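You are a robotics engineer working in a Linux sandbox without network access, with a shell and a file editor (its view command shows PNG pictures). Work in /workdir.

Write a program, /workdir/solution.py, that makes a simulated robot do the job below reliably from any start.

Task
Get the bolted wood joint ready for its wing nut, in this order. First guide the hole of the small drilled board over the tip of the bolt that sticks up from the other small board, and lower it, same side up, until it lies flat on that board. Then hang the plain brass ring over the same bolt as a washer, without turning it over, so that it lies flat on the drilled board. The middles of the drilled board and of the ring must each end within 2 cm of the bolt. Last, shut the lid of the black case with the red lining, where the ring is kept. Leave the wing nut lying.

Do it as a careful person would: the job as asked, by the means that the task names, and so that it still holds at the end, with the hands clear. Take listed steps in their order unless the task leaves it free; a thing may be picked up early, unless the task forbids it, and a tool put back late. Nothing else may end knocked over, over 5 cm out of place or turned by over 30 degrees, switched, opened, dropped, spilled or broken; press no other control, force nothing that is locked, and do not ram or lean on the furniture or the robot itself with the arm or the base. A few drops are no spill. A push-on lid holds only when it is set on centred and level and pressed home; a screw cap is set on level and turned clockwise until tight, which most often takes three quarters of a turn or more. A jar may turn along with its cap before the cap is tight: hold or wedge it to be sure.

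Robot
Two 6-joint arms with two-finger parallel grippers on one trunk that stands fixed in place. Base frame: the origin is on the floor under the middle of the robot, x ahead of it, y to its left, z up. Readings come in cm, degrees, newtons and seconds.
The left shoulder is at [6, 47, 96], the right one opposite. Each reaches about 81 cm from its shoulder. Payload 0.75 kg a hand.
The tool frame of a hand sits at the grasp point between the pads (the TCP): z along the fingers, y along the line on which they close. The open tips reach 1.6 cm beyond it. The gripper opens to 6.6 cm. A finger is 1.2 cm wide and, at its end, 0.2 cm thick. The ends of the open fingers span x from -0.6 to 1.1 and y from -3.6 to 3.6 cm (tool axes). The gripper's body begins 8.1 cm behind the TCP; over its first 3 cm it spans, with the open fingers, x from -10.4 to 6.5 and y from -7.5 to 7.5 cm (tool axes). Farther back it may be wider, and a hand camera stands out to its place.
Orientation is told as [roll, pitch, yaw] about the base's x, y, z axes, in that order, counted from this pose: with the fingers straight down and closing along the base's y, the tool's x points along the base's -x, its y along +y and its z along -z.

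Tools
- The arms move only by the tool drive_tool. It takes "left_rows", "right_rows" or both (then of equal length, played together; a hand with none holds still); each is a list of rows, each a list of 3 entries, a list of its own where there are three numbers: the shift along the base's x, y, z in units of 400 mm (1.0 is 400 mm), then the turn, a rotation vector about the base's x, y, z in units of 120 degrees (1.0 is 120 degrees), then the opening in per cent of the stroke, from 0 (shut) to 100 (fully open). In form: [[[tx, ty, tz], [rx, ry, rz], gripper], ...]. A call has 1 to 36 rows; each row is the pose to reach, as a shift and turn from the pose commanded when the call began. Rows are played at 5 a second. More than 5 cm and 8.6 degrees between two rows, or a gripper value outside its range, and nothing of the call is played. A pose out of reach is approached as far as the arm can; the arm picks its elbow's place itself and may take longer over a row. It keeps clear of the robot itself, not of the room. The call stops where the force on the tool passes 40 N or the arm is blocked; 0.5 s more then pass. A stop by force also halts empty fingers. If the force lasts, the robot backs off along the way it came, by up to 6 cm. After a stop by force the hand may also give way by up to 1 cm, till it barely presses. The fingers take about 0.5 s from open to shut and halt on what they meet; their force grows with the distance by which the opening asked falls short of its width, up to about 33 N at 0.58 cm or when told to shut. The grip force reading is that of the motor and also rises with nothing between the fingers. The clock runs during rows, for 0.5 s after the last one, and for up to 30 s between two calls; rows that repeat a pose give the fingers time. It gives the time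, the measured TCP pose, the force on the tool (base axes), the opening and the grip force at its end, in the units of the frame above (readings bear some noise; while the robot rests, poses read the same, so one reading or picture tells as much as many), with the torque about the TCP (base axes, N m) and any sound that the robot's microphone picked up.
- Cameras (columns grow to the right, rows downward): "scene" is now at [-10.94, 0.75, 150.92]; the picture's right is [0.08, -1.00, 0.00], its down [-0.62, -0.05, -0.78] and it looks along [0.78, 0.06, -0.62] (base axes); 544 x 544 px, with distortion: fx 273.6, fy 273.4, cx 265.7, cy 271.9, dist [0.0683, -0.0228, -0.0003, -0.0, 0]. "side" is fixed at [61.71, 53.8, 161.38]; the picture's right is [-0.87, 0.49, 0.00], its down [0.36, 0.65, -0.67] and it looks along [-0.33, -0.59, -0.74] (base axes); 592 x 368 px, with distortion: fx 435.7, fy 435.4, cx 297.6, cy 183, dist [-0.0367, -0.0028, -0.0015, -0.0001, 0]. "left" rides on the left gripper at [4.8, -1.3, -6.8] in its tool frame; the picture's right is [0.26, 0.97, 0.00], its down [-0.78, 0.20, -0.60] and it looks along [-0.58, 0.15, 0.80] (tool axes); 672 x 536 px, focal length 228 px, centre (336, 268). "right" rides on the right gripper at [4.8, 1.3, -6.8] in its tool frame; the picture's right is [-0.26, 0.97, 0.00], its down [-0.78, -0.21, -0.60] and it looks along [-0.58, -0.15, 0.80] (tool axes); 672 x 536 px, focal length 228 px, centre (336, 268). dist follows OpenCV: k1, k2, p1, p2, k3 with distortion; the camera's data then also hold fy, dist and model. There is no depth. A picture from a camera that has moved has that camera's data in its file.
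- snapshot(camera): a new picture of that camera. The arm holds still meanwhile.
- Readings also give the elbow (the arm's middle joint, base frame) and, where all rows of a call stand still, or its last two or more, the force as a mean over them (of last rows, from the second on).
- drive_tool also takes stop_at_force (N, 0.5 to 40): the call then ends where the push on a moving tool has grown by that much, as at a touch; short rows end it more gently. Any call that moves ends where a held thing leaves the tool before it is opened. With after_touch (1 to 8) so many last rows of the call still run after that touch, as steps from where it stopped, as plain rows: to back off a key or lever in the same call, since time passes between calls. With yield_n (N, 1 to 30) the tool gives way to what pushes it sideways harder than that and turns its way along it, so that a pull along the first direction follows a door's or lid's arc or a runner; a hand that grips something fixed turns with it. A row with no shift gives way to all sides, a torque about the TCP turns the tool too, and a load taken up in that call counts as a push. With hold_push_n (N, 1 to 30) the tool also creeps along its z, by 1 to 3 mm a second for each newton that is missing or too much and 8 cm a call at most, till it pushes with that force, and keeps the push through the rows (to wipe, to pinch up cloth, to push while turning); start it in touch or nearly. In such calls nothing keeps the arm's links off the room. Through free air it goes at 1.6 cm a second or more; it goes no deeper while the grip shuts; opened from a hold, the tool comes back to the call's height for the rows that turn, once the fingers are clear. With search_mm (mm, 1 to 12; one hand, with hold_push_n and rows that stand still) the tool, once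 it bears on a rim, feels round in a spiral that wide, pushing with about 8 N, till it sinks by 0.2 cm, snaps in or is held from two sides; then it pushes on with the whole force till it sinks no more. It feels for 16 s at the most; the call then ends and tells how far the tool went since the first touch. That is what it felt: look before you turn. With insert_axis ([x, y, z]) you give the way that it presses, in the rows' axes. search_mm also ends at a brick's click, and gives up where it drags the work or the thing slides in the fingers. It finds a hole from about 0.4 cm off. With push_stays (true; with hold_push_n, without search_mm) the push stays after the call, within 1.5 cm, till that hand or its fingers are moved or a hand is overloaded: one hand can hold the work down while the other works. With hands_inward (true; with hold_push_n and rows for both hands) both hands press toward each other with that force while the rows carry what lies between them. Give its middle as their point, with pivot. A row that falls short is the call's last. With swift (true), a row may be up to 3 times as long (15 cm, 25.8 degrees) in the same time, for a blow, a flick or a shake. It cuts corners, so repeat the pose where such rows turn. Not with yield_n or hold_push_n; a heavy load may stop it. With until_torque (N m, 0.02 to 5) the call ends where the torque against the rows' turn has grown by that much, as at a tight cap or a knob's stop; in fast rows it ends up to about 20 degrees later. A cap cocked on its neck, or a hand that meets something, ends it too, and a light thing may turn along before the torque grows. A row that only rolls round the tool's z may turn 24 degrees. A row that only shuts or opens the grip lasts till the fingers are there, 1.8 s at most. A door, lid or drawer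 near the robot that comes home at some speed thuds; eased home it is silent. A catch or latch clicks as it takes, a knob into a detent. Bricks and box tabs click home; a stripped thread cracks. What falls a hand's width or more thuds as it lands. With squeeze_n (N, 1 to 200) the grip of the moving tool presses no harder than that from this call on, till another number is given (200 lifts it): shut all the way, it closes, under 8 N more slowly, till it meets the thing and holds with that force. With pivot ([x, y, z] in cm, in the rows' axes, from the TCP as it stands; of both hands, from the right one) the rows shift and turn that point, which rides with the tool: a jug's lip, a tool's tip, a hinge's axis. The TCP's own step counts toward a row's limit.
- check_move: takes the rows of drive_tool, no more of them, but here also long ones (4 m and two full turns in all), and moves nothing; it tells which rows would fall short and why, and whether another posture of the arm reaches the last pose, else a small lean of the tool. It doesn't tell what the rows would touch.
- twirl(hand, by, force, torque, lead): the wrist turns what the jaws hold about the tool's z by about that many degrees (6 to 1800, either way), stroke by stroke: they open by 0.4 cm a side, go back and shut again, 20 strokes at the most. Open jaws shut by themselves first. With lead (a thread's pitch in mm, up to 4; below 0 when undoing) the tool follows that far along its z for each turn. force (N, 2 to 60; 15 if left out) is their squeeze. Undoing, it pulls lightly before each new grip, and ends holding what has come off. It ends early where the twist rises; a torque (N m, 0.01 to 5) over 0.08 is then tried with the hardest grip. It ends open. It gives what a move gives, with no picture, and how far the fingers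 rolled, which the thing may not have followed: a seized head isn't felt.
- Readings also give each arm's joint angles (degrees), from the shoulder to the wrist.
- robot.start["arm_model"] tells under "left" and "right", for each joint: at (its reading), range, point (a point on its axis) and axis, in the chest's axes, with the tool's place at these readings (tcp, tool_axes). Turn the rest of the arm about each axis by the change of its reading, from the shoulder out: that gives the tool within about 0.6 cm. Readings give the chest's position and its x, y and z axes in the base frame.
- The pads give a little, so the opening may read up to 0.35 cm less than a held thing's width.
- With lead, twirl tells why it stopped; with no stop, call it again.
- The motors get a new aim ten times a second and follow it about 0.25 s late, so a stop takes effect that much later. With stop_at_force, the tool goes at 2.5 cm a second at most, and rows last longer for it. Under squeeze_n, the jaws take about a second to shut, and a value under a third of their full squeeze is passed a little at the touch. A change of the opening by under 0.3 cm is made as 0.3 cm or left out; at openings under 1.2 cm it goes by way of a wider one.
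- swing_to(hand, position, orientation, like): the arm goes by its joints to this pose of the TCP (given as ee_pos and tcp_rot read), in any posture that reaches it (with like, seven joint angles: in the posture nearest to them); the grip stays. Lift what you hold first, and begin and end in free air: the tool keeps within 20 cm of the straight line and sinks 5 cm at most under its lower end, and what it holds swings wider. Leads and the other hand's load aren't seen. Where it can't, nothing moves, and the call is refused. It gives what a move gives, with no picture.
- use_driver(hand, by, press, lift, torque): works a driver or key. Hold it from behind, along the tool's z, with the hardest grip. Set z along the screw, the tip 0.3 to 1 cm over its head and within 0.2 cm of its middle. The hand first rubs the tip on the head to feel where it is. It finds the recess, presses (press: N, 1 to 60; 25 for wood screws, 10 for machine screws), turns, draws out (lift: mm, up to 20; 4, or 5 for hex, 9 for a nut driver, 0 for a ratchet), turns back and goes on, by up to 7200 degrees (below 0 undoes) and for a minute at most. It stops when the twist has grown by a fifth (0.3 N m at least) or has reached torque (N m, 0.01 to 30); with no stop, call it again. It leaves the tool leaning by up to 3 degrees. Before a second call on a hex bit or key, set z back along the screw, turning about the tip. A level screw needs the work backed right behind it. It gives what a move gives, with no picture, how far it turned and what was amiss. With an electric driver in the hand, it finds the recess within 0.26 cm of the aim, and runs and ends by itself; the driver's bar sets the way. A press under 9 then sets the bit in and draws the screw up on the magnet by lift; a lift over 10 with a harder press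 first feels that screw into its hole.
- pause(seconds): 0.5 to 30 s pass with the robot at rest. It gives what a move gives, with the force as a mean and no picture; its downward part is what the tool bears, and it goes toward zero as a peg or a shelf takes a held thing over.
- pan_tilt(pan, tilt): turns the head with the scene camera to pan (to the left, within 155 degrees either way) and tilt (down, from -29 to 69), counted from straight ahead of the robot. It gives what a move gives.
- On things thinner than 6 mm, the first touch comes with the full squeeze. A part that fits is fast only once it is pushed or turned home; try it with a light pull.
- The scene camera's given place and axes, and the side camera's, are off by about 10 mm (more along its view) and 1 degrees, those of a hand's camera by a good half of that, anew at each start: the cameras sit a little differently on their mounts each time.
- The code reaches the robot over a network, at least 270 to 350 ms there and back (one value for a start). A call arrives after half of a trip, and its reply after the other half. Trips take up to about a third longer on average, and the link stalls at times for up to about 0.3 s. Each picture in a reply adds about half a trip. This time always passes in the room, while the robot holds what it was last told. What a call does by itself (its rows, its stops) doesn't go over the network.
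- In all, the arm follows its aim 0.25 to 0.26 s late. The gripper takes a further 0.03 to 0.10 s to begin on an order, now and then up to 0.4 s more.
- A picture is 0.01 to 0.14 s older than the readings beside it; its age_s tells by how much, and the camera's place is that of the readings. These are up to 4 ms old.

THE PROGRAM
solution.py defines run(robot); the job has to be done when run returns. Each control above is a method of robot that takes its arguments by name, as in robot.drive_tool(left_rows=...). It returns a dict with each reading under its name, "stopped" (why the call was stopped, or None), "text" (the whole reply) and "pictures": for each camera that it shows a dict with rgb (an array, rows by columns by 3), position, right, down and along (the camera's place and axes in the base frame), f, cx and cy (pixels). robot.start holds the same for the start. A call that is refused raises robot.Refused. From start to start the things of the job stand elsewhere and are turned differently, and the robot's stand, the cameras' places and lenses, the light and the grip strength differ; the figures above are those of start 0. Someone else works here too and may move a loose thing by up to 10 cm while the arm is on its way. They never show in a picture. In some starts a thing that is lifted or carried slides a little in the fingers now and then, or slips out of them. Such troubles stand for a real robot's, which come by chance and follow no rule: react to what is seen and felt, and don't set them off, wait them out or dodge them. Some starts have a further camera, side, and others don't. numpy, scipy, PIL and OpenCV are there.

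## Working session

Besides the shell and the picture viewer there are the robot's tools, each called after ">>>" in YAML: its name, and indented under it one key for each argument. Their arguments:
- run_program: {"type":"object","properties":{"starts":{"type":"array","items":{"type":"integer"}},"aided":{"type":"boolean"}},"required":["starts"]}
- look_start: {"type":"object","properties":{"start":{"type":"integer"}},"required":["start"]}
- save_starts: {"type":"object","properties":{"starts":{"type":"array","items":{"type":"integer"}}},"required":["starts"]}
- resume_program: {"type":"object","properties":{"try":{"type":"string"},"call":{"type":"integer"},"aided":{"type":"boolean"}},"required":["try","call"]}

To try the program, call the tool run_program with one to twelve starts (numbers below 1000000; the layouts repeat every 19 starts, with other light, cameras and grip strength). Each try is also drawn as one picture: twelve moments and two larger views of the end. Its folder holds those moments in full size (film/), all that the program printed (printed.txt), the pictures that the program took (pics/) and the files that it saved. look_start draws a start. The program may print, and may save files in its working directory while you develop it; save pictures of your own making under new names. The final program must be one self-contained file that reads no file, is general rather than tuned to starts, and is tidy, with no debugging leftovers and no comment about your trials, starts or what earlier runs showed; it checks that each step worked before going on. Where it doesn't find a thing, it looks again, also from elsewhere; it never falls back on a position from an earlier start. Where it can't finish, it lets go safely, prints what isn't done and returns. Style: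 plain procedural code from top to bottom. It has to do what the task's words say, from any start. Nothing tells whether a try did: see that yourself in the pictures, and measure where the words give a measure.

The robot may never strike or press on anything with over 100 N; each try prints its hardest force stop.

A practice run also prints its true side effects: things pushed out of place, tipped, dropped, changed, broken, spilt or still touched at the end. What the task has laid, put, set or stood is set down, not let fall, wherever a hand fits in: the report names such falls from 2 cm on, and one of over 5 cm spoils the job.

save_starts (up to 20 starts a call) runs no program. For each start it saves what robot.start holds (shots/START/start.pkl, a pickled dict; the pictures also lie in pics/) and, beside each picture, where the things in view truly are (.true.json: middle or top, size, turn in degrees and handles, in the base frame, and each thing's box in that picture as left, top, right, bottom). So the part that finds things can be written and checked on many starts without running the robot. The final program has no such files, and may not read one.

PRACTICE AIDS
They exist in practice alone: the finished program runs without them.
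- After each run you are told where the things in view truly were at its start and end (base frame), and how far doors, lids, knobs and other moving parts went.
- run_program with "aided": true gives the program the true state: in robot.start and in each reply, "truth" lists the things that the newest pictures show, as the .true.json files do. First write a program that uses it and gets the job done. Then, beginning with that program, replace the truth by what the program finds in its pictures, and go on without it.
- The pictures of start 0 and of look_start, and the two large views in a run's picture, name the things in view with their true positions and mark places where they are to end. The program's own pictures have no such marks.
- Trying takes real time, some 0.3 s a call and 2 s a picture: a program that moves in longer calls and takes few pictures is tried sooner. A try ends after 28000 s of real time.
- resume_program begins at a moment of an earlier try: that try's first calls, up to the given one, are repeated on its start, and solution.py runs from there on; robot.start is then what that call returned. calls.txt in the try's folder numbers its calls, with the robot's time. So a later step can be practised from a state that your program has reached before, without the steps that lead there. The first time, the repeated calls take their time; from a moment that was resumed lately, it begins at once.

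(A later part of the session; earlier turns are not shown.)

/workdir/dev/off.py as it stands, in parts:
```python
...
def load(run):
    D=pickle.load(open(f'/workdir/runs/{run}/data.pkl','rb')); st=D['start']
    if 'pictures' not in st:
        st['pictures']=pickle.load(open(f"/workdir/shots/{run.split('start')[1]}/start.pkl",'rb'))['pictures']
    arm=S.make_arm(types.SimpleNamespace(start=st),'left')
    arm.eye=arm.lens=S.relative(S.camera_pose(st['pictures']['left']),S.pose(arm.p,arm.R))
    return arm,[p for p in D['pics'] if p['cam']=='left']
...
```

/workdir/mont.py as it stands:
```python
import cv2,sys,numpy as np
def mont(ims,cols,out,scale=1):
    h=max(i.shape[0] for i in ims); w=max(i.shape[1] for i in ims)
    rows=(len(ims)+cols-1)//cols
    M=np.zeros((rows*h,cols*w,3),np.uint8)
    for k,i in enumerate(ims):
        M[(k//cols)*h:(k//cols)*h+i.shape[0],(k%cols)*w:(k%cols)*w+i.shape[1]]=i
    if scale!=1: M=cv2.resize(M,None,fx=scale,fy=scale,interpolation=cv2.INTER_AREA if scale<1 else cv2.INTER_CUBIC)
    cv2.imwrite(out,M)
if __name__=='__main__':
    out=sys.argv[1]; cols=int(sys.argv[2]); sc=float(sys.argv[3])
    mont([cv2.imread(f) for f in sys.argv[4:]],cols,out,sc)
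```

>>> run_program:
  starts: [103,104,105,106,107,108,109,110,111,112,113,114]

```text
start 103: the program ran to its end; ended at 166 s after 93 calls; force stops 0; side effects: none; picture: runs/035_start103/film.png
truly, at the start (base frame, cm): drilled board middle [43.4, 14.2, 80.9], turned -90.0 degrees; board with bolt middle [47.1, 2.7, 83.1], turned 162.0 degrees; brass ring middle [42.9, -10.3, 85.4], turned -90.0 degrees; red-lined case lid middle [57.7, -15.4, 92.2], turned to 104.0 degrees (shut 0.0, open 104.0); cleaner spray trigger middle [46.7, -30.1, 102.6], turned to -0.0 degrees (shut 0.0, open 22.0); buffing pad middle [42.9, -10.3, 82.9], turned -90.0 degrees; cleaner spray bottle middle [44.3, -32.8, 93.5], turned -132.0 degrees; weed control spray trigger middle [55.9, -29.5, 102.6], turned to -0.0 degrees (shut 0.0, open 22.0); red-lined case middle [47.0, -14.8, 82.5], turned -93.0 degrees; coiled black cable middle [48.8, -18.4, 81.6]; weed control spray bottle middle [53.5, -32.2, 93.5], turned -132.0 degrees; glue bottle cap middle [35.8, -48.3, 91.1], turned -150.0 degrees; glue bottle middle [35.8, -48.3, 86.2], turned -150.0 degrees
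truly, at the end (base frame, cm): drilled board middle [47.1, 2.7, 82.8], turned -105.0 degrees; board with bolt middle [47.1, 2.7, 83.1], turned 162.0 degrees; brass ring middle [47.4, 2.7, 84.2], turned -75.0 degrees; red-lined case lid middle [47.1, -14.7, 86.2], turned to -0.0 degrees (shut 0.0, open 104.0); buffing pad middle [43.1, -10.2, 82.9], turned -90.0 degrees; cleaner spray trigger middle [46.7, -30.1, 102.6], turned to -0.0 degrees (shut 0.0, open 22.0); red-lined case middle [47.2, -14.7, 82.5], turned -93.0 degrees; coiled black cable middle [48.9, -18.3, 81.6]; cleaner spray bottle middle [44.3, -32.8, 93.5], turned -132.0 degrees; weed control spray trigger middle [55.9, -29.5, 102.6], turned to -0.0 degrees (shut 0.0, open 22.0); weed control spray bottle middle [53.5, -32.2, 93.5], turned -132.0 degrees; small screwdriver middle [57.7, 31.2, 82.0], turned -2.0 degrees; wing nut middle [62.0, 13.0, 81.0], turned -90.0 degrees; pliers handle middle [53.7, 33.6, 80.4], turned to 0.0 degrees (shut 0.0, open 30.0); pliers middle [53.5, 35.5, 80.4], turned -12.0 degrees; bent chrome tube middle [62.6, 30.3, 81.1], turned -106.0 degrees
truly, parts that move: red-lined case lid turns from 0 (shut) to 104 (open) degrees: 104 at the start, -0 to 104 on the way, -0 at the end; cleaner spray trigger turns from 0 (shut) to 22 (open) degrees: -0 at the start, -0 to -0 on the way, -0 at the end; weed control spray trigger turns from 0 (shut) to 22 (open) degrees: -0 at the start, -0 to -0 on the way, -0 at the end; pliers handle turns from 0 (shut) to 30 (open) degrees: 0 at the start, 0 to 0 on the way, 0 at the end; parts organiser lid turns from 0 (shut) to 92 (open) degrees: -0 at the start, -0 to -0 on the way, -0 at the end; smoked plastic case lid turns from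 0 (shut) to 100 (open) degrees: -0 at the start, -0 to -0 on the way, -0 at the end; clear storage box lid turns from 0 (shut) to 100 (open) degrees: -0 at the start, -0 to -0 on the way, -0 at the end

start 104: the program ran to its end; ended at 176 s after 100 calls; force stops 0; side effects: none; picture: runs/035_start104/film.png
truly, at the start (base frame, cm): drilled board middle [55.5, 15.3, 80.9], turned -90.0 degrees; board with bolt middle [46.2, 0.6, 83.1], turned 58.0 degrees; brass ring middle [42.9, -15.3, 85.4], turned -90.0 degrees; red-lined case lid middle [57.7, -20.4, 92.2], turned to 104.0 degrees (shut 0.0, open 104.0); cleaner spray trigger middle [46.7, -35.1, 102.6], turned to -0.0 degrees (shut 0.0, open 22.0); buffing pad middle [42.9, -15.3, 82.9], turned -90.0 degrees; weed control spray trigger middle [55.9, -34.5, 102.6], turned to -0.0 degrees (shut 0.0, open 22.0); cleaner spray bottle middle [44.3, -37.8, 93.5], turned -132.0 degrees; red-lined case middle [47.0, -19.8, 82.5], turned -93.0 degrees; coiled black cable middle [48.8, -23.4, 81.6]; weed control spray bottle middle [53.5, -37.2, 93.5], turned -132.0 degrees; glue bottle cap middle [35.8, -53.3, 91.1], turned -150.0 degrees; glue bottle middle [35.8, -53.3, 86.2], turned -150.0 degrees; wing nut middle [62.0, 8.0, 81.0], turned -90.0 degrees; small screwdriver middle [57.7, 26.2, 82.0], turned -2.0 degrees
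truly, at the end (base frame, cm): drilled board middle [46.4, 0.5, 82.8], turned -113.0 degrees; board with bolt middle [46.3, 0.6, 83.1], turned 58.0 degrees; brass ring middle [46.6, 0.4, 84.2], turned -75.0 degrees; red-lined case lid middle [47.0, -19.9, 86.2], turned to -0.0 degrees (shut 0.0, open 104.0); buffing pad middle [42.9, -15.4, 82.9], turned -89.0 degrees; red-lined case middle [47.0, -19.9, 82.5], turned -92.0 degrees; cleaner spray trigger middle [46.7, -35.1, 102.6], turned to -0.0 degrees (shut 0.0, open 22.0); coiled black cable middle [48.9, -23.5, 81.6]; cleaner spray bottle middle [44.3, -37.8, 93.5], turned -132.0 degrees; weed control spray trigger middle [55.9, -34.5, 102.6], turned to -0.0 degrees (shut 0.0, open 22.0); weed control spray bottle middle [53.5, -37.2, 93.5], turned -132.0 degrees; small screwdriver middle [57.7, 26.2, 82.0], turned -2.0 degrees; wing nut middle [62.0, 8.0, 81.0], turned -90.0 degrees; pliers handle middle [53.7, 28.6, 80.4], turned to 0.0 degrees (shut 0.0, open 30.0); pliers middle [53.5, 30.5, 80.4], turned -12.0 degrees; bent chrome tube middle [62.6, 25.3, 81.1], turned -106.0 degrees
truly, parts that move: red-lined case lid turns from 0 (shut) to 104 (open) degrees: 104 at the start, -0 to 104 on the way, -0 at the end; cleaner spray trigger turns from 0 (shut) to 22 (open) degrees: -0 at the start, -0 to -0 on the way, -0 at the end; weed control spray trigger turns from 0 (shut) to 22 (open) degrees: -0 at the start, -0 to -0 on the way, -0 at the end; pliers handle turns from 0 (shut) to 30 (open) degrees: 0 at the start, 0 to 0 on the way, 0 at the end; oilstone box lid turns from 0 (shut) to 108 (open) degrees: 108 at the start, 108 to 108 on the way, 108 at the end; parts organiser lid turns from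 0 (shut) to 92 (open) degrees: -0 at the start, -0 to -0 on the way, -0 at the end; smoked plastic case lid turns from 0 (shut) to 100 (open) degrees: -0 at the start, -0 to -0 on the way, -0 at the end; clear storage box lid turns from 0 (shut) to 100 (open) degrees: -0 at the start, -0 to -0 on the way, -0 at the end

start 105: the program ran to its end; ended at 220 s after 131 calls; force stops 1, the hardest at 40 N; side effects: none; picture: runs/035_start105/film.png
truly, at the start (base frame, cm): drilled board middle [44.2, 18.6, 80.9], turned -90.0 degrees; board with bolt middle [47.0, 3.2, 83.1], turned -7.0 degrees; brass ring middle [42.9, -15.3, 85.4], turned -90.0 degrees; red-lined case lid middle [57.7, -20.4, 92.2], turned to 104.0 degrees (shut 0.0, open 104.0); cleaner spray trigger middle [46.7, -35.1, 102.6], turned to -0.0 degrees (shut 0.0, open 22.0); weed control spray trigger middle [55.9, -34.5, 102.6], turned to -0.0 degrees (shut 0.0, open 22.0); buffing pad middle [42.9, -15.3, 82.9], turned -90.0 degrees; cleaner spray bottle middle [44.3, -37.8, 93.5], turned -132.0 degrees; red-lined case middle [47.0, -19.8, 82.5], turned -93.0 degrees; coiled black cable middle [48.8, -23.4, 81.6]; weed control spray bottle middle [53.5, -37.2, 93.5], turned -132.0 degrees; glue bottle cap middle [35.8, -53.3, 91.1], turned -150.0 degrees; small screwdriver middle [57.7, 26.2, 82.0], turned -2.0 degrees
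truly, at the end (base frame, cm): drilled board middle [47.1, 3.3, 82.8], turned -110.0 degrees; board with bolt middle [47.0, 3.2, 83.1], turned -7.0 degrees; brass ring middle [47.4, 3.0, 84.2], turned -78.0 degrees; red-lined case lid middle [46.8, -20.0, 86.2], turned to -0.0 degrees (shut 0.0, open 104.0); buffing pad middle [42.6, -15.6, 82.9], turned -90.0 degrees; cleaner spray trigger middle [46.7, -35.1, 102.6], turned to -0.0 degrees (shut 0.0, open 22.0); red-lined case middle [46.9, -20.0, 82.5], turned -92.0 degrees; coiled black cable middle [48.7, -23.6, 81.6]; weed control spray trigger middle [55.9, -34.5, 102.6], turned to -0.0 degrees (shut 0.0, open 22.0); cleaner spray bottle middle [44.3, -37.8, 93.5], turned -132.0 degrees; weed control spray bottle middle [53.5, -37.2, 93.5], turned -132.0 degrees; small screwdriver middle [57.7, 26.2, 82.0], turned -2.0 degrees; wing nut middle [62.0, 8.0, 81.0], turned -90.0 degrees; pliers handle middle [53.7, 28.6, 80.4], turned to 0.0 degrees (shut 0.0, open 30.0); pliers middle [53.5, 30.5, 80.4], turned -12.0 degrees; bent chrome tube middle [62.7, 25.3, 81.1], turned -106.0 degrees
truly, parts that move: red-lined case lid turns from 0 (shut) to 104 (open) degrees: 104 at the start, -0 to 104 on the way, -0 at the end; cleaner spray trigger turns from 0 (shut) to 22 (open) degrees: -0 at the start, -0 to -0 on the way, -0 at the end; weed control spray trigger turns from 0 (shut) to 22 (open) degrees: -0 at the start, -0 to -0 on the way, -0 at the end; pliers handle turns from 0 (shut) to 30 (open) degrees: 0 at the start, 0 to 0 on the way, 0 at the end; parts organiser lid turns from 0 (shut) to 92 (open) degrees: -0 at the start, -0 to -0 on the way, -0 at the end; smoked plastic case lid turns from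 0 (shut) to 100 (open) degrees: -0 at the start, -0 to -0 on the way, -0 at the end; clear storage box lid turns from 0 (shut) to 100 (open) degrees: -0 at the start, -0 to -0 on the way, -0 at the end
hang_ring: the left hand was stopped: stopped in row 3 (left hand): the force on the tool passed its limit at 40 N (the readings are from after the stop); the commanded pose is now the measured one
check_ring: the ring is not round the bolt

start 106: the program ran to its end; ended at 168 s after 96 calls; force stops 0; side effects: none; picture: runs/035_start106/film.png
truly, at the start (base frame, cm): drilled board middle [38.6, 25.2, 80.9], turned -90.0 degrees; board with bolt middle [41.0, 10.3, 83.1], turned 103.0 degrees; brass ring middle [37.9, -10.3, 85.4], turned -90.0 degrees; red-lined case lid middle [52.7, -15.4, 92.2], turned to 104.0 degrees (shut 0.0, open 104.0); cleaner spray trigger middle [41.7, -30.1, 102.6], turned to -0.0 degrees (shut 0.0, open 22.0); buffing pad middle [37.9, -10.3, 82.9], turned -90.0 degrees; weed control spray trigger middle [50.9, -29.5, 102.6], turned to -0.0 degrees (shut 0.0, open 22.0); cleaner spray bottle middle [39.3, -32.8, 93.5], turned -132.0 degrees; red-lined case middle [42.0, -14.8, 82.5], turned -93.0 degrees; coiled black cable middle [43.8, -18.4, 81.6]; weed control spray bottle middle [48.5, -32.2, 93.5], turned -132.0 degrees; glue bottle cap middle [30.8, -48.3, 91.1], turned -150.0 degrees; wing nut middle [57.0, 13.0, 81.0], turned -90.0 degrees; small screwdriver middle [52.7, 31.2, 82.0], turned -2.0 degrees; 30 mm bolt middle [59.6, 3.0, 80.9], turned -75.0 degrees; smoked plastic case lid middle [69.9, -12.2, 104.3], turned to -0.0 degrees (shut 0.0, open 100.0)
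truly, at the end (base frame, cm): drilled board middle [41.1, 10.2, 82.8], turned -110.0 degrees; board with bolt middle [41.0, 10.2, 83.1], turned 103.0 degrees; brass ring middle [41.2, 10.1, 84.2], turned -70.0 degrees; red-lined case lid middle [42.1, -14.8, 86.2], turned to -0.0 degrees (shut 0.0, open 104.0); buffing pad middle [37.9, -10.4, 82.9], turned -90.0 degrees; cleaner spray trigger middle [41.7, -30.1, 102.6], turned to -0.0 degrees (shut 0.0, open 22.0); red-lined case middle [42.1, -14.8, 82.5], turned -93.0 degrees; coiled black cable middle [43.9, -18.5, 81.6]; cleaner spray bottle middle [39.3, -32.8, 93.5], turned -132.0 degrees; weed control spray bottle middle [48.5, -32.2, 93.5], turned -132.0 degrees; small screwdriver middle [52.7, 31.2, 82.0], turned -2.0 degrees; 50 mm bolt middle [59.9, -16.6, 80.9], turned -75.0 degrees; wing nut middle [57.0, 13.0, 81.0], turned -90.0 degrees; 40 mm bolt middle [59.7, -6.8, 80.9], turned -75.0 degrees; pliers handle middle [48.7, 33.6, 80.4], turned to 0.0 degrees (shut 0.0, open 30.0); pliers middle [48.5, 35.5, 80.4], turned -12.0 degrees
truly, parts that move: red-lined case lid turns from 0 (shut) to 104 (open) degrees: 104 at the start, -0 to 104 on the way, -0 at the end; cleaner spray trigger turns from 0 (shut) to 22 (open) degrees: -0 at the start, -0 to -0 on the way, -0 at the end; weed control spray trigger turns from 0 (shut) to 22 (open) degrees: -0 at the start, -0 to -0 on the way, -0 at the end; smoked plastic case lid turns from 0 (shut) to 100 (open) degrees: -0 at the start, -0 to -0 on the way, -0 at the end; pliers handle turns from 0 (shut) to 30 (open) degrees: 0 at the start, 0 to 0 on the way, 0 at the end; clear storage box lid turns from 0 (shut) to 100 (open) degrees: -0 at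 the start, -0 to -0 on the way, -0 at the end; parts organiser lid turns from 0 (shut) to 92 (open) degrees: -0 at the start, -0 to -0 on the way, -0 at the end

start 107: the program ran to its end; ended at 180 s after 100 calls; force stops 0; side effects: none; picture: runs/035_start107/film.png
truly, at the start (base frame, cm): drilled board middle [38.7, 23.9, 80.9], turned -90.0 degrees; board with bolt middle [42.4, 7.1, 83.1], turned -72.0 degrees; brass ring middle [37.9, -10.3, 85.4], turned -90.0 degrees; red-lined case lid middle [52.7, -15.4, 92.2], turned to 104.0 degrees (shut 0.0, open 104.0); cleaner spray trigger middle [41.7, -30.1, 102.6], turned to -0.0 degrees (shut 0.0, open 22.0); weed control spray trigger middle [50.9, -29.5, 102.6], turned to -0.0 degrees (shut 0.0, open 22.0); cleaner spray bottle middle [39.3, -32.8, 93.5], turned -132.0 degrees; buffing pad middle [37.9, -10.3, 82.9], turned -90.0 degrees; weed control spray bottle middle [48.5, -32.2, 93.5], turned -132.0 degrees; red-lined case middle [42.0, -14.8, 82.5], turned -93.0 degrees; coiled black cable middle [43.8, -18.4, 81.6]; glue bottle cap middle [30.8, -48.3, 91.1], turned -150.0 degrees; smoked plastic case lid middle [69.9, -12.1, 104.3], turned to -0.0 degrees (shut 0.0, open 100.0); glue bottle middle [30.8, -48.3, 86.2], turned -150.0 degrees; smoked plastic case middle [70.0, -12.1, 101.0], turned -90.0 degrees; wing nut middle [57.0, 13.0, 81.0], turned -90.0 degrees
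truly, at the end (base frame, cm): drilled board middle [42.5, 7.1, 82.8], turned -110.0 degrees; board with bolt middle [42.4, 7.2, 83.1], turned -72.0 degrees; brass ring middle [42.6, 7.0, 84.2], turned -71.0 degrees; red-lined case lid middle [42.0, -14.7, 86.2], turned to -0.0 degrees (shut 0.0, open 104.0); buffing pad middle [38.1, -10.2, 82.9], turned -90.0 degrees; cleaner spray trigger middle [41.7, -30.1, 102.6], turned to -0.0 degrees (shut 0.0, open 22.0); red-lined case middle [42.1, -14.8, 82.5], turned -93.0 degrees; coiled black cable middle [43.9, -18.4, 81.6]; cleaner spray bottle middle [39.3, -32.8, 93.5], turned -132.0 degrees; weed control spray trigger middle [50.9, -29.5, 102.6], turned to -0.0 degrees (shut 0.0, open 22.0); weed control spray bottle middle [48.5, -32.2, 93.5], turned -132.0 degrees; small screwdriver middle [52.7, 31.2, 82.0], turned -2.0 degrees; wing nut middle [57.0, 13.0, 81.0], turned -90.0 degrees; pliers handle middle [48.7, 33.6, 80.4], turned to 0.0 degrees (shut 0.0, open 30.0); pliers middle [48.5, 35.5, 80.4], turned -12.0 degrees; bent chrome tube middle [57.6, 30.3, 81.1], turned -106.0 degrees
truly, parts that move: red-lined case lid turns from 0 (shut) to 104 (open) degrees: 104 at the start, -0 to 104 on the way, -0 at the end; cleaner spray trigger turns from 0 (shut) to 22 (open) degrees: -0 at the start, -0 to -0 on the way, -0 at the end; weed control spray trigger turns from 0 (shut) to 22 (open) degrees: -0 at the start, -0 to -0 on the way, -0 at the end; smoked plastic case lid turns from 0 (shut) to 100 (open) degrees: -0 at the start, -0 to -0 on the way, -0 at the end; pliers handle turns from 0 (shut) to 30 (open) degrees: 0 at the start, 0 to 0 on the way, 0 at the end; parts organiser lid turns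 from 0 (shut) to 92 (open) degrees: -0 at the start, -0 to -0 on the way, -0 at the end; clear storage box lid turns from 0 (shut) to 100 (open) degrees: -0 at the start, -0 to -0 on the way, -0 at the end

start 108: the program ran to its end; ended at 170 s after 95 calls; force stops 0; side effects: none; picture: runs/035_start108/film.png
truly, at the start (base frame, cm): drilled board middle [39.1, 20.9, 80.9], turned -90.0 degrees; board with bolt middle [45.7, 10.2, 83.1], turned -33.0 degrees; brass ring middle [37.9, -10.3, 85.4], turned -90.0 degrees; red-lined case lid middle [52.7, -15.4, 92.2], turned to 104.0 degrees (shut 0.0, open 104.0); cleaner spray trigger middle [41.7, -30.1, 102.6], turned to -0.0 degrees (shut 0.0, open 22.0); weed control spray trigger middle [50.9, -29.5, 102.6], turned to -0.0 degrees (shut 0.0, open 22.0); buffing pad middle [37.9, -10.3, 82.9], turned -90.0 degrees; cleaner spray bottle middle [39.3, -32.8, 93.5], turned -132.0 degrees; red-lined case middle [42.0, -14.8, 82.5], turned -93.0 degrees; coiled black cable middle [43.8, -18.4, 81.6]; weed control spray bottle middle [48.5, -32.2, 93.5], turned -132.0 degrees; glue bottle cap middle [30.8, -48.3, 91.1], turned -150.0 degrees; wing nut middle [57.0, 13.0, 81.0], turned -90.0 degrees; small screwdriver middle [52.7, 31.2, 82.0], turned -2.0 degrees; glue bottle middle [30.8, -48.3, 86.2], turned -150.0 degrees; smoked plastic case lid middle [69.9, -12.2, 104.3], turned to -0.0 degrees (shut 0.0, open 100.0)
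truly, at the end (base frame, cm): drilled board middle [45.7, 10.0, 82.8], turned -106.0 degrees; board with bolt middle [45.6, 10.1, 83.1], turned -33.0 degrees; brass ring middle [46.0, 9.9, 84.2], turned -67.0 degrees; red-lined case lid middle [42.1, -14.7, 86.2], turned to -0.0 degrees (shut 0.0, open 104.0); buffing pad middle [38.1, -10.1, 82.9], turned -90.0 degrees; cleaner spray trigger middle [41.7, -30.1, 102.6], turned to -0.0 degrees (shut 0.0, open 22.0); red-lined case middle [42.2, -14.7, 82.5], turned -93.0 degrees; coiled black cable middle [43.9, -18.3, 81.6]; weed control spray trigger middle [50.9, -29.5, 102.6], turned to -0.0 degrees (shut 0.0, open 22.0); cleaner spray bottle middle [39.3, -32.8, 93.5], turned -132.0 degrees; weed control spray bottle middle [48.5, -32.2, 93.5], turned -132.0 degrees; small screwdriver middle [52.7, 31.2, 82.0], turned -2.0 degrees; wing nut middle [57.0, 13.0, 81.0], turned -90.0 degrees; pliers handle middle [48.7, 33.6, 80.4], turned to 0.0 degrees (shut 0.0, open 30.0); pliers middle [48.5, 35.5, 80.4], turned -12.0 degrees; bent chrome tube middle [57.7, 30.3, 81.1], turned -106.0 degrees
truly, parts that move: red-lined case lid turns from 0 (shut) to 104 (open) degrees: 104 at the start, -0 to 104 on the way, -0 at the end; cleaner spray trigger turns from 0 (shut) to 22 (open) degrees: -0 at the start, -0 to -0 on the way, -0 at the end; weed control spray trigger turns from 0 (shut) to 22 (open) degrees: -0 at the start, -0 to -0 on the way, -0 at the end; smoked plastic case lid turns from 0 (shut) to 100 (open) degrees: -0 at the start, -0 to -0 on the way, -0 at the end; pliers handle turns from 0 (shut) to 30 (open) degrees: 0 at the start, 0 to 0 on the way, 0 at the end; parts organiser lid turns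 from 0 (shut) to 92 (open) degrees: -0 at the start, -0 to -0 on the way, -0 at the end; clear storage box lid turns from 0 (shut) to 100 (open) degrees: -0 at the start, -0 to -0 on the way, -0 at the end

start 109: the program ran to its end; ended at 181 s after 105 calls; force stops 0; side effects: none; picture: runs/035_start109/film.png
truly, at the start (base frame, cm): drilled board middle [42.0, 21.2, 80.9], turned -90.0 degrees; board with bolt middle [43.1, 7.4, 83.1], turned -95.0 degrees; brass ring middle [37.9, -10.3, 85.4], turned -90.0 degrees; red-lined case lid middle [52.7, -15.4, 92.2], turned to 104.0 degrees (shut 0.0, open 104.0); cleaner spray trigger middle [41.7, -30.1, 102.6], turned to -0.0 degrees (shut 0.0, open 22.0); weed control spray trigger middle [50.9, -29.5, 102.6], turned to -0.0 degrees (shut 0.0, open 22.0); cleaner spray bottle middle [39.3, -32.8, 93.5], turned -132.0 degrees; buffing pad middle [37.9, -10.3, 82.9], turned -90.0 degrees; weed control spray bottle middle [48.5, -32.2, 93.5], turned -132.0 degrees; red-lined case middle [42.0, -14.8, 82.5], turned -93.0 degrees; coiled black cable middle [43.8, -18.4, 81.6]; glue bottle cap middle [30.8, -48.3, 91.1], turned -150.0 degrees; smoked plastic case lid middle [69.9, -12.1, 104.3], turned to -0.0 degrees (shut 0.0, open 100.0); smoked plastic case middle [70.0, -12.1, 101.0], turned -90.0 degrees; wing nut middle [57.0, 13.0, 81.0], turned -90.0 degrees; glue bottle middle [30.8, -48.3, 86.2], turned -150.0 degrees
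truly, at the end (base frame, cm): drilled board middle [43.1, 7.4, 82.8], turned -110.0 degrees; board with bolt middle [43.0, 7.4, 83.1], turned -95.0 degrees; brass ring middle [43.3, 7.3, 84.2], turned -71.0 degrees; red-lined case lid middle [42.0, -14.9, 86.2], turned to -0.0 degrees (shut 0.0, open 104.0); buffing pad middle [37.9, -10.5, 82.9], turned -89.0 degrees; red-lined case middle [42.0, -14.9, 82.5], turned -92.0 degrees; cleaner spray trigger middle [41.7, -30.1, 102.6], turned to -0.0 degrees (shut 0.0, open 22.0); coiled black cable middle [43.9, -18.5, 81.6]; cleaner spray bottle middle [39.3, -32.8, 93.5], turned -132.0 degrees; weed control spray trigger middle [50.9, -29.5, 102.6], turned to -0.0 degrees (shut 0.0, open 22.0); weed control spray bottle middle [48.5, -32.2, 93.5], turned -132.0 degrees; small screwdriver middle [52.7, 31.2, 82.0], turned -2.0 degrees; wing nut middle [57.0, 13.0, 81.0], turned -90.0 degrees; pliers handle middle [48.7, 33.6, 80.4], turned to 0.0 degrees (shut 0.0, open 30.0); pliers middle [48.5, 35.5, 80.4], turned -12.0 degrees; bent chrome tube middle [57.6, 30.3, 81.1], turned -106.0 degrees
truly, parts that move: red-lined case lid turns from 0 (shut) to 104 (open) degrees: 104 at the start, -0 to 104 on the way, -0 at the end; cleaner spray trigger turns from 0 (shut) to 22 (open) degrees: -0 at the start, -0 to -0 on the way, -0 at the end; weed control spray trigger turns from 0 (shut) to 22 (open) degrees: -0 at the start, -0 to -0 on the way, -0 at the end; smoked plastic case lid turns from 0 (shut) to 100 (open) degrees: -0 at the start, -0 to -0 on the way, -0 at the end; pliers handle turns from 0 (shut) to 30 (open) degrees: 0 at the start, 0 to 0 on the way, 0 at the end; oilstone box lid turns from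 0 (shut) to 108 (open) degrees: 108 at the start, 108 to 108 on the way, 108 at the end; parts organiser lid turns from 0 (shut) to 92 (open) degrees: -0 at the start, -0 to -0 on the way, -0 at the end; clear storage box lid turns from 0 (shut) to 100 (open) degrees: -0 at the start, -0 to -0 on the way, -0 at the end

start 110: the program ran to its end; ended at 165 s after 94 calls; force stops 0; side effects: none; picture: runs/035_start110/film.png
truly, at the start (base frame, cm): drilled board middle [53.3, 19.4, 80.9], turned -90.0 degrees; board with bolt middle [41.2, 5.6, 83.1], turned 93.0 degrees; brass ring middle [37.9, -10.3, 85.4], turned -90.0 degrees; red-lined case lid middle [52.7, -15.4, 92.2], turned to 104.0 degrees (shut 0.0, open 104.0); cleaner spray trigger middle [41.7, -30.1, 102.6], turned to -0.0 degrees (shut 0.0, open 22.0); weed control spray trigger middle [50.9, -29.5, 102.6], turned to -0.0 degrees (shut 0.0, open 22.0); cleaner spray bottle middle [39.3, -32.8, 93.5], turned -132.0 degrees; buffing pad middle [37.9, -10.3, 82.9], turned -90.0 degrees; weed control spray bottle middle [48.5, -32.2, 93.5], turned -132.0 degrees; red-lined case middle [42.0, -14.8, 82.5], turned -93.0 degrees; coiled black cable middle [43.8, -18.4, 81.6]; glue bottle cap middle [30.8, -48.3, 91.1], turned -150.0 degrees; glue bottle middle [30.8, -48.3, 86.2], turned -150.0 degrees; putty tin middle [41.3, -53.5, 90.8], turned -150.0 degrees; small screwdriver middle [52.7, 31.2, 82.0], turned -2.0 degrees; steel rod middle [45.3, -56.2, 97.2], turned 2.0 degrees
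truly, at the end (base frame, cm): drilled board middle [41.3, 5.4, 82.8], turned -113.0 degrees; board with bolt middle [41.2, 5.4, 83.1], turned 93.0 degrees; brass ring middle [41.4, 5.5, 84.2], turned -76.0 degrees; red-lined case lid middle [42.1, -14.7, 86.2], turned to -0.0 degrees (shut 0.0, open 104.0); buffing pad middle [38.2, -10.1, 82.9], turned -90.0 degrees; cleaner spray trigger middle [41.7, -30.1, 102.6], turned to -0.0 degrees (shut 0.0, open 22.0); red-lined case middle [42.1, -14.7, 82.5], turned -93.0 degrees; coiled black cable middle [43.9, -18.4, 81.6]; cleaner spray bottle middle [39.3, -32.8, 93.5], turned -132.0 degrees; weed control spray trigger middle [50.9, -29.5, 102.6], turned to -0.0 degrees (shut 0.0, open 22.0); weed control spray bottle middle [48.5, -32.2, 93.5], turned -132.0 degrees; small screwdriver middle [52.7, 31.2, 82.0], turned -2.0 degrees; wing nut middle [57.0, 13.0, 81.0], turned -90.0 degrees; pliers handle middle [48.7, 33.6, 80.4], turned to 0.0 degrees (shut 0.0, open 30.0); pliers middle [48.5, 35.5, 80.4], turned -12.0 degrees; bent chrome tube middle [57.7, 30.3, 81.1], turned -106.0 degrees
truly, parts that move: red-lined case lid turns from 0 (shut) to 104 (open) degrees: 104 at the start, -0 to 104 on the way, -0 at the end; cleaner spray trigger turns from 0 (shut) to 22 (open) degrees: -0 at the start, -0 to -0 on the way, -0 at the end; weed control spray trigger turns from 0 (shut) to 22 (open) degrees: -0 at the start, -0 to -0 on the way, -0 at the end; pliers handle turns from 0 (shut) to 30 (open) degrees: 0 at the start, 0 to 0 on the way, 0 at the end; oilstone box lid turns from 0 (shut) to 108 (open) degrees: 108 at the start, 108 to 108 on the way, 108 at the end; smoked plastic case lid turns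 from 0 (shut) to 100 (open) degrees: -0 at the start, -0 to -0 on the way, -0 at the end; parts organiser lid turns from 0 (shut) to 92 (open) degrees: -0 at the start, -0 to -0 on the way, -0 at the end; clear storage box lid turns from 0 (shut) to 100 (open) degrees: -0 at the start, -0 to -0 on the way, -0 at the end

start 111: the program ran to its end; ended at 190 s after 118 calls; force stops 0; side effects: none; picture: runs/035_start111/film.png
truly, at the start (base frame, cm): drilled board middle [41.4, 18.5, 80.9], turned -90.0 degrees; board with bolt middle [42.4, 2.9, 83.1], turned 176.0 degrees; brass ring middle [37.9, -10.3, 85.4], turned -90.0 degrees; red-lined case lid middle [52.7, -15.4, 92.2], turned to 104.0 degrees (shut 0.0, open 104.0); cleaner spray trigger middle [41.7, -30.1, 102.6], turned to -0.0 degrees (shut 0.0, open 22.0); weed control spray trigger middle [50.9, -29.5, 102.6], turned to -0.0 degrees (shut 0.0, open 22.0); cleaner spray bottle middle [39.3, -32.8, 93.5], turned -132.0 degrees; buffing pad middle [37.9, -10.3, 82.9], turned -90.0 degrees; weed control spray bottle middle [48.5, -32.2, 93.5], turned -132.0 degrees; red-lined case middle [42.0, -14.8, 82.5], turned -93.0 degrees; coiled black cable middle [43.8, -18.4, 81.6]; glue bottle cap middle [30.8, -48.3, 91.1], turned -150.0 degrees; glue bottle middle [30.8, -48.3, 86.2], turned -150.0 degrees; putty tin middle [41.3, -53.5, 90.8], turned -150.0 degrees; smoked plastic case lid middle [69.9, -12.1, 104.3], turned to -0.0 degrees (shut 0.0, open 100.0); wing nut middle [57.0, 13.0, 81.0], turned -90.0 degrees
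truly, at the end (base frame, cm): drilled board middle [42.7, 2.8, 82.8], turned -104.0 degrees; board with bolt middle [42.6, 2.9, 83.1], turned 176.0 degrees; brass ring middle [42.9, 2.7, 84.2], turned -76.0 degrees; red-lined case lid middle [42.1, -14.7, 86.2], turned to -0.0 degrees (shut 0.0, open 104.0); buffing pad middle [38.0, -10.3, 82.9], turned -90.0 degrees; cleaner spray trigger middle [41.7, -30.1, 102.6], turned to -0.0 degrees (shut 0.0, open 22.0); red-lined case middle [42.1, -14.7, 82.5], turned -93.0 degrees; coiled black cable middle [43.9, -18.4, 81.6]; cleaner spray bottle middle [39.3, -32.8, 93.5], turned -132.0 degrees; weed control spray trigger middle [50.9, -29.5, 102.6], turned to -0.0 degrees (shut 0.0, open 22.0); weed control spray bottle middle [48.5, -32.2, 93.5], turned -132.0 degrees; small screwdriver middle [52.7, 31.2, 82.0], turned -2.0 degrees; wing nut middle [57.0, 13.0, 81.0], turned -90.0 degrees; pliers handle middle [48.7, 33.6, 80.4], turned to 0.0 degrees (shut 0.0, open 30.0); pliers middle [48.5, 35.5, 80.4], turned -12.0 degrees; bent chrome tube middle [57.6, 30.3, 81.1], turned -106.0 degrees
truly, parts that move: red-lined case lid turns from 0 (shut) to 104 (open) degrees: 104 at the start, -0 to 104 on the way, -0 at the end; cleaner spray trigger turns from 0 (shut) to 22 (open) degrees: -0 at the start, -0 to -0 on the way, -0 at the end; weed control spray trigger turns from 0 (shut) to 22 (open) degrees: -0 at the start, -0 to -0 on the way, -0 at the end; smoked plastic case lid turns from 0 (shut) to 100 (open) degrees: -0 at the start, -0 to -0 on the way, -0 at the end; pliers handle turns from 0 (shut) to 30 (open) degrees: 0 at the start, 0 to 0 on the way, 0 at the end; parts organiser lid turns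 from 0 (shut) to 92 (open) degrees: -0 at the start, -0 to -0 on the way, -0 at the end; clear storage box lid turns from 0 (shut) to 100 (open) degrees: -0 at the start, -0 to -0 on the way, -0 at the end

start 112: the program ran to its end; ended at 193 s after 111 calls; force stops 0; side effects: none; picture: runs/035_start112/film.png
truly, at the start (base frame, cm): drilled board middle [45.7, 23.2, 80.9], turned -90.0 degrees; board with bolt middle [51.9, 5.9, 83.1], turned -123.0 degrees; brass ring middle [42.9, -10.3, 85.4], turned -90.0 degrees; red-lined case lid middle [57.7, -15.4, 92.2], turned to 104.0 degrees (shut 0.0, open 104.0); cleaner spray trigger middle [46.7, -30.1, 102.6], turned to -0.0 degrees (shut 0.0, open 22.0); weed control spray trigger middle [55.9, -29.5, 102.6], turned to -0.0 degrees (shut 0.0, open 22.0); buffing pad middle [42.9, -10.3, 82.9], turned -90.0 degrees; cleaner spray bottle middle [44.3, -32.8, 93.5], turned -132.0 degrees; red-lined case middle [47.0, -14.8, 82.5], turned -93.0 degrees; coiled black cable middle [48.8, -18.4, 81.6]; weed control spray bottle middle [53.5, -32.2, 93.5], turned -132.0 degrees; glue bottle cap middle [35.8, -48.3, 91.1], turned -150.0 degrees; small screwdriver middle [57.7, 31.2, 82.0], turned -2.0 degrees
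truly, at the end (base frame, cm): drilled board middle [52.0, 6.1, 82.8], turned -122.0 degrees; board with bolt middle [51.9, 6.1, 83.1], turned -122.0 degrees; brass ring middle [52.3, 5.8, 84.2], turned -74.0 degrees; red-lined case lid middle [47.0, -14.7, 86.2], turned to -0.0 degrees (shut 0.0, open 104.0); buffing pad middle [43.0, -10.2, 82.9], turned -90.0 degrees; cleaner spray trigger middle [46.7, -30.1, 102.6], turned to -0.0 degrees (shut 0.0, open 22.0); red-lined case middle [47.1, -14.7, 82.5], turned -93.0 degrees; coiled black cable middle [48.9, -18.4, 81.6]; cleaner spray bottle middle [44.3, -32.8, 93.5], turned -132.0 degrees; weed control spray trigger middle [55.9, -29.5, 102.6], turned to -0.0 degrees (shut 0.0, open 22.0); weed control spray bottle middle [53.5, -32.2, 93.5], turned -132.0 degrees; small screwdriver middle [57.7, 31.2, 82.0], turned -2.0 degrees; wing nut middle [62.0, 13.0, 81.0], turned -90.0 degrees; pliers handle middle [53.7, 33.6, 80.4], turned to 0.0 degrees (shut 0.0, open 30.0); pliers middle [53.5, 35.5, 80.4], turned -12.0 degrees; bent chrome tube middle [62.6, 30.3, 81.1], turned -106.0 degrees
truly, parts that move: red-lined case lid turns from 0 (shut) to 104 (open) degrees: 104 at the start, -0 to 104 on the way, -0 at the end; cleaner spray trigger turns from 0 (shut) to 22 (open) degrees: -0 at the start, -0 to -0 on the way, -0 at the end; weed control spray trigger turns from 0 (shut) to 22 (open) degrees: -0 at the start, -0 to -0 on the way, -0 at the end; pliers handle turns from 0 (shut) to 30 (open) degrees: 0 at the start, 0 to 0 on the way, 0 at the end; oilstone box lid turns from 0 (shut) to 108 (open) degrees: 108 at the start, 108 to 108 on the way, 108 at the end; parts organiser lid turns from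 0 (shut) to 92 (open) degrees: -0 at the start, -0 to -0 on the way, -0 at the end; smoked plastic case lid turns from 0 (shut) to 100 (open) degrees: -0 at the start, -0 to -0 on the way, -0 at the end; clear storage box lid turns from 0 (shut) to 100 (open) degrees: -0 at the start, -0 to -0 on the way, -0 at the end

start 113: the program ran to its end; ended at 164 s after 93 calls; force stops 0; side effects: none; picture: runs/035_start113/film.png
truly, at the start (base frame, cm): drilled board middle [46.2, 18.5, 80.9], turned -90.0 degrees; board with bolt middle [47.5, 3.0, 83.1], turned 84.0 degrees; brass ring middle [42.9, -15.3, 85.4], turned -90.0 degrees; red-lined case lid middle [57.7, -20.4, 92.2], turned to 104.0 degrees (shut 0.0, open 104.0); cleaner spray trigger middle [46.7, -35.1, 102.6], turned to -0.0 degrees (shut 0.0, open 22.0); weed control spray trigger middle [55.9, -34.5, 102.6], turned to -0.0 degrees (shut 0.0, open 22.0); buffing pad middle [42.9, -15.3, 82.9], turned -90.0 degrees; cleaner spray bottle middle [44.3, -37.8, 93.5], turned -132.0 degrees; red-lined case middle [47.0, -19.8, 82.5], turned -93.0 degrees; coiled black cable middle [48.8, -23.4, 81.6]; weed control spray bottle middle [53.5, -37.2, 93.5], turned -132.0 degrees; small screwdriver middle [57.7, 26.2, 82.0], turned -2.0 degrees; glue bottle cap middle [35.8, -53.3, 91.1], turned -150.0 degrees; pliers handle middle [53.7, 28.6, 80.4], turned to 0.0 degrees (shut 0.0, open 30.0); smoked plastic case lid middle [74.9, -17.1, 104.3], turned to -0.0 degrees (shut 0.0, open 100.0)
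truly, at the end (base frame, cm): drilled board middle [47.6, 2.9, 82.8], turned -110.0 degrees; board with bolt middle [47.6, 3.0, 83.1], turned 84.0 degrees; brass ring middle [47.3, 2.7, 84.2], turned -83.0 degrees; red-lined case lid middle [46.9, -19.8, 86.2], turned to -0.0 degrees (shut 0.0, open 104.0); cleaner spray trigger middle [46.7, -35.1, 102.6], turned to -0.0 degrees (shut 0.0, open 22.0); buffing pad middle [43.0, -15.2, 82.9], turned -90.0 degrees; red-lined case middle [47.0, -19.8, 82.5], turned -93.0 degrees; coiled black cable middle [48.8, -23.4, 81.6]; cleaner spray bottle middle [44.3, -37.8, 93.5], turned -132.0 degrees; weed control spray trigger middle [55.9, -34.5, 102.6], turned to -0.0 degrees (shut 0.0, open 22.0); weed control spray bottle middle [53.5, -37.2, 93.5], turned -132.0 degrees; small screwdriver middle [57.7, 26.2, 82.0], turned -2.0 degrees; wing nut middle [62.0, 8.0, 81.0], turned -90.0 degrees; pliers handle middle [53.7, 28.6, 80.4], turned to 0.0 degrees (shut 0.0, open 30.0); pliers middle [53.5, 30.5, 80.4], turned -12.0 degrees; 50 mm bolt middle [64.9, -21.6, 80.9], turned -75.0 degrees
truly, parts that move: red-lined case lid turns from 0 (shut) to 104 (open) degrees: 104 at the start, -0 to 104 on the way, -0 at the end; cleaner spray trigger turns from 0 (shut) to 22 (open) degrees: -0 at the start, -0 to -0 on the way, -0 at the end; weed control spray trigger turns from 0 (shut) to 22 (open) degrees: -0 at the start, -0 to -0 on the way, -0 at the end; pliers handle turns from 0 (shut) to 30 (open) degrees: 0 at the start, 0 to 0 on the way, 0 at the end; smoked plastic case lid turns from 0 (shut) to 100 (open) degrees: -0 at the start, -0 to -0 on the way, -0 at the end; clear storage box lid turns from 0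 (shut) to 100 (open) degrees: -0 at the start, -0 to -0 on the way, -0 at the end; parts organiser lid turns from 0 (shut) to 92 (open) degrees: -0 at the start, -0 to -0 on the way, -0 at the end
hang_ring: the thing slipped out of the fingers

start 114: the program ran to its end; ended at 176 s after 102 calls; force stops 0; side effects: none; picture: runs/035_start114/film.png
truly, at the start (base frame, cm): drilled board middle [39.1, 24.4, 80.9], turned -90.0 degrees; board with bolt middle [44.4, 6.4, 83.1], turned 22.0 degrees; brass ring middle [37.9, -10.3, 85.4], turned -90.0 degrees; red-lined case lid middle [52.7, -15.4, 92.2], turned to 104.0 degrees (shut 0.0, open 104.0); cleaner spray trigger middle [41.7, -30.1, 102.6], turned to -0.0 degrees (shut 0.0, open 22.0); weed control spray trigger middle [50.9, -29.5, 102.6], turned to -0.0 degrees (shut 0.0, open 22.0); cleaner spray bottle middle [39.3, -32.8, 93.5], turned -132.0 degrees; buffing pad middle [37.9, -10.3, 82.9], turned -90.0 degrees; weed control spray bottle middle [48.5, -32.2, 93.5], turned -132.0 degrees; red-lined case middle [42.0, -14.8, 82.5], turned -93.0 degrees; coiled black cable middle [43.8, -18.4, 81.6]; glue bottle cap middle [30.8, -48.3, 91.1], turned -150.0 degrees; glue bottle middle [30.8, -48.3, 86.2], turned -150.0 degrees; smoked plastic case lid middle [69.9, -12.1, 104.3], turned to -0.0 degrees (shut 0.0, open 100.0); putty tin middle [41.3, -53.5, 90.8], turned -150.0 degrees; smoked plastic case middle [70.0, -12.1, 101.0], turned -90.0 degrees
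truly, at the end (base frame, cm): drilled board middle [44.6, 6.6, 82.8], turned -115.0 degrees; board with bolt middle [44.5, 6.6, 83.1], turned 22.0 degrees; brass ring middle [44.8, 6.4, 84.2], turned -72.0 degrees; red-lined case lid middle [42.0, -14.8, 86.2], turned to -0.0 degrees (shut 0.0, open 104.0); buffing pad middle [38.0, -10.2, 82.9], turned -90.0 degrees; cleaner spray trigger middle [41.7, -30.1, 102.6], turned to -0.0 degrees (shut 0.0, open 22.0); red-lined case middle [42.0, -14.8, 82.5], turned -93.0 degrees; coiled black cable middle [43.8, -18.4, 81.6]; weed control spray trigger middle [50.9, -29.5, 102.6], turned to -0.0 degrees (shut 0.0, open 22.0); cleaner spray bottle middle [39.3, -32.8, 93.5], turned -132.0 degrees; weed control spray bottle middle [48.5, -32.2, 93.5], turned -132.0 degrees; small screwdriver middle [52.7, 31.2, 82.0], turned -2.0 degrees; wing nut middle [57.0, 13.0, 81.0], turned -90.0 degrees; pliers handle middle [48.7, 33.6, 80.4], turned to 0.0 degrees (shut 0.0, open 30.0); pliers middle [48.5, 35.5, 80.4], turned -12.0 degrees; smoked plastic case middle [70.0, -12.1, 101.0], turned -90.0 degrees
truly, parts that move: red-lined case lid turns from 0 (shut) to 104 (open) degrees: 104 at the start, -0 to 104 on the way, -0 at the end; cleaner spray trigger turns from 0 (shut) to 22 (open) degrees: -0 at the start, -0 to -0 on the way, -0 at the end; weed control spray trigger turns from 0 (shut) to 22 (open) degrees: -0 at the start, -0 to -0 on the way, -0 at the end; smoked plastic case lid turns from 0 (shut) to 100 (open) degrees: -0 at the start, -0 to -0 on the way, -0 at the end; pliers handle turns from 0 (shut) to 30 (open) degrees: 0 at the start, 0 to 0 on the way, 0 at the end; parts organiser lid turns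 from 0 (shut) to 92 (open) degrees: -0 at the start, -0 to -0 on the way, -0 at the end; clear storage box lid turns from 0 (shut) to 100 (open) degrees: -0 at the start, -0 to -0 on the way, -0 at the end
```

```bash
cd /workdir && for s in 105 113; do echo == $s; python - <<EOF
import json,glob,numpy as np
for f in sorted(glob.glob('runs/035_start$s/pics/*_left.json')):
    d=json.load(open(f))
    c=d.get('camera',d)
    print(f.split('/')[-1][:3], np.round(c['position'],1).tolist(), end=' | ')
print()
EOF
done; sed -n 50,85p runs/035_start113/calls.txt | tr '\n' ';'; echo; sed -n 50,90p runs/035_start105/calls.txt | tr '\n' ';'; ls runs/035_start113/film
```

```text
== 105
000 [23.8, 4.2, 117.3] | 007 [36.9, 13.0, 113.1] | 009 [38.6, 15.2, 108.2] | 013 [44.8, 17.2, 108.6] | 015 [42.8, 21.1, 108.6] | 018 [44.1, 19.7, 100.6] | 020 [44.3, 19.6, 94.9] | 022 [44.3, 19.7, 92.0] | 025 [44.4, 19.8, 89.8] | 027 [44.3, 19.6, 89.8] | 029 [44.4, 19.6, 89.9] | 033 [45.3, 17.2, 97.8] | 035 [47.8, 4.4, 98.3] | 038 [47.6, 4.0, 97.6] | 043 [47.7, 4.4, 98.5] | 045 [47.4, 4.2, 98.2] | 057 [43.8, 5.8, 100.8] | 059 [43.9, 5.8, 105.9] | 063 [37.9, -10.6, 106.0] | 067 [42.5, -12.9, 98.2] | 069 [42.1, -12.8, 96.0] | 071 [42.4, -12.7, 94.4] | 074 [42.3, -12.7, 93.8] | 076 [42.2, -13.0, 94.3] | 092 [43.7, 6.0, 100.3] | 094 [41.0, 4.8, 100.6] | 098 [42.0, 8.3, 100.5] | 100 [42.0, 8.1, 106.0] | 104 [37.2, -10.2, 105.8] | 106 [42.2, -12.4, 98.1] | 108 [42.1, -12.8, 95.8] | 111 [42.1, -12.9, 94.4] | 113 [42.0, -13.0, 94.0] | 119 [45.6, 5.4, 96.7] | 127 [44.0, 6.0, 100.9] | 132 [38.7, 11.6, 107.4] | 153 [38.6, 11.6, 106.8] | 160 [38.6, 11.6, 106.8] | 
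== 113
000 [23.2, 7.0, 117.4] | 008 [37.1, 13.4, 113.3] | 010 [38.7, 15.1, 108.0] | 012 [44.7, 17.5, 107.8] | 016 [42.8, 21.3, 108.0] | 019 [46.6, 20.6, 100.3] | 021 [46.8, 20.7, 94.5] | 023 [46.9, 20.6, 91.8] | 026 [46.9, 20.6, 89.7] | 028 [46.9, 20.7, 89.7] | 032 [46.5, 17.9, 98.0] | 036 [49.3, 4.7, 97.8] | 038 [48.9, 5.0, 96.9] | 050 [44.7, 6.8, 101.0] | 052 [44.8, 6.7, 105.5] | 056 [38.4, -11.2, 105.6] | 058 [43.8, -11.5, 98.4] | 061 [43.2, -11.7, 96.2] | 063 [43.4, -11.8, 94.3] | 071 [47.0, 5.9, 97.2] | 080 [45.4, 7.0, 100.7] | 085 [39.9, 13.2, 107.4] | 108 [39.8, 13.2, 106.8] | 117 [39.8, 13.2, 106.7] | 
50 78.5 s drive_tool;51 78.8 s snapshot;52 80.9 s drive_tool;53 82.7 s drive_tool;54 84.1 s drive_tool;55 87.1 s drive_tool;56 88.3 s drive_tool;57 88.6 s snapshot;58 90.7 s drive_tool;59 92.5 s drive_tool;60 94.6 s drive_tool;61 96.0 s drive_tool;62 97.9 s drive_tool;63 99.7 s drive_tool;64 100.1 s snapshot;65 102.0 s drive_tool;66 103.9 s drive_tool;67 105.1 s drive_tool;68 105.4 s snapshot;69 111.0 s drive_tool;70 112.2 s drive_tool;71 118.5 s drive_tool;72 118.9 s snapshot;73 121.0 s drive_tool;74 127.3 s drive_tool;75 131.1 s drive_tool;76 132.4 s drive_tool;77 135.7 s drive_tool;78 137.1 s drive_tool;79 138.7 s drive_tool;80 140.3 s drive_tool;81 141.9 s drive_tool;82 143.7 s drive_tool;83 145.6 s drive_tool;84 148.2 s drive_tool;85 149.6 s drive_tool;
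50 79.5 s drive_tool;51 79.9 s snapshot;52 82.2 s drive_tool;53 83.4 s drive_tool;54 83.7 s snapshot;55 86.0 s drive_tool;56 86.2 s snapshot;57 88.0 s drive_tool;58 88.4 s snapshot;59 89.8 s drive_tool;60 90.1 s snapshot;61 91.5 s drive_tool;62 91.8 s snapshot;63 93.8 s drive_tool;64 95.8 s drive_tool;65 97.6 s drive_tool;66 98.9 s drive_tool;67 100.9 s drive_tool;68 103.2 s drive_tool;69 105.2 s drive_tool;70 106.7 s drive_tool;71 108.5 s drive_tool;72 111.6 s drive_tool;73 112.8 s drive_tool;74 113.2 s snapshot;75 115.4 s drive_tool;76 115.7 s snapshot;77 118.4 s drive_tool;78 119.6 s drive_tool;79 120.0 s snapshot;80 122.2 s drive_tool;81 122.5 s snapshot;82 126.0 s drive_tool;83 127.2 s drive_tool;84 127.5 s snapshot;85 129.9 s drive_tool;86 130.2 s snapshot;87 132.2 s drive_tool;88 132.6 s snapshot;89 134.5 s drive_tool;90 134.8 s snapshot;00_0s.png
01_15s.png
02_33s.png
03_44s.png
04_57s.png
05_70s.png
06_88s.png
07_100s.png
08_111s.png
09_127s.png
10_154s.png
11_164s.png
```

```bash
cd /workdir && P=runs/035_start105/pics Q=runs/035_start113/pics && python mont.py /tmp/a.png 4 0.7 $P/069_left.png $P/071_left.png $P/074_left.png $P/076_left.png $Q/063_left.png $Q/071_left.png $Q/080_left.png $Q/117_left.png
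```

```text
(no output)
```

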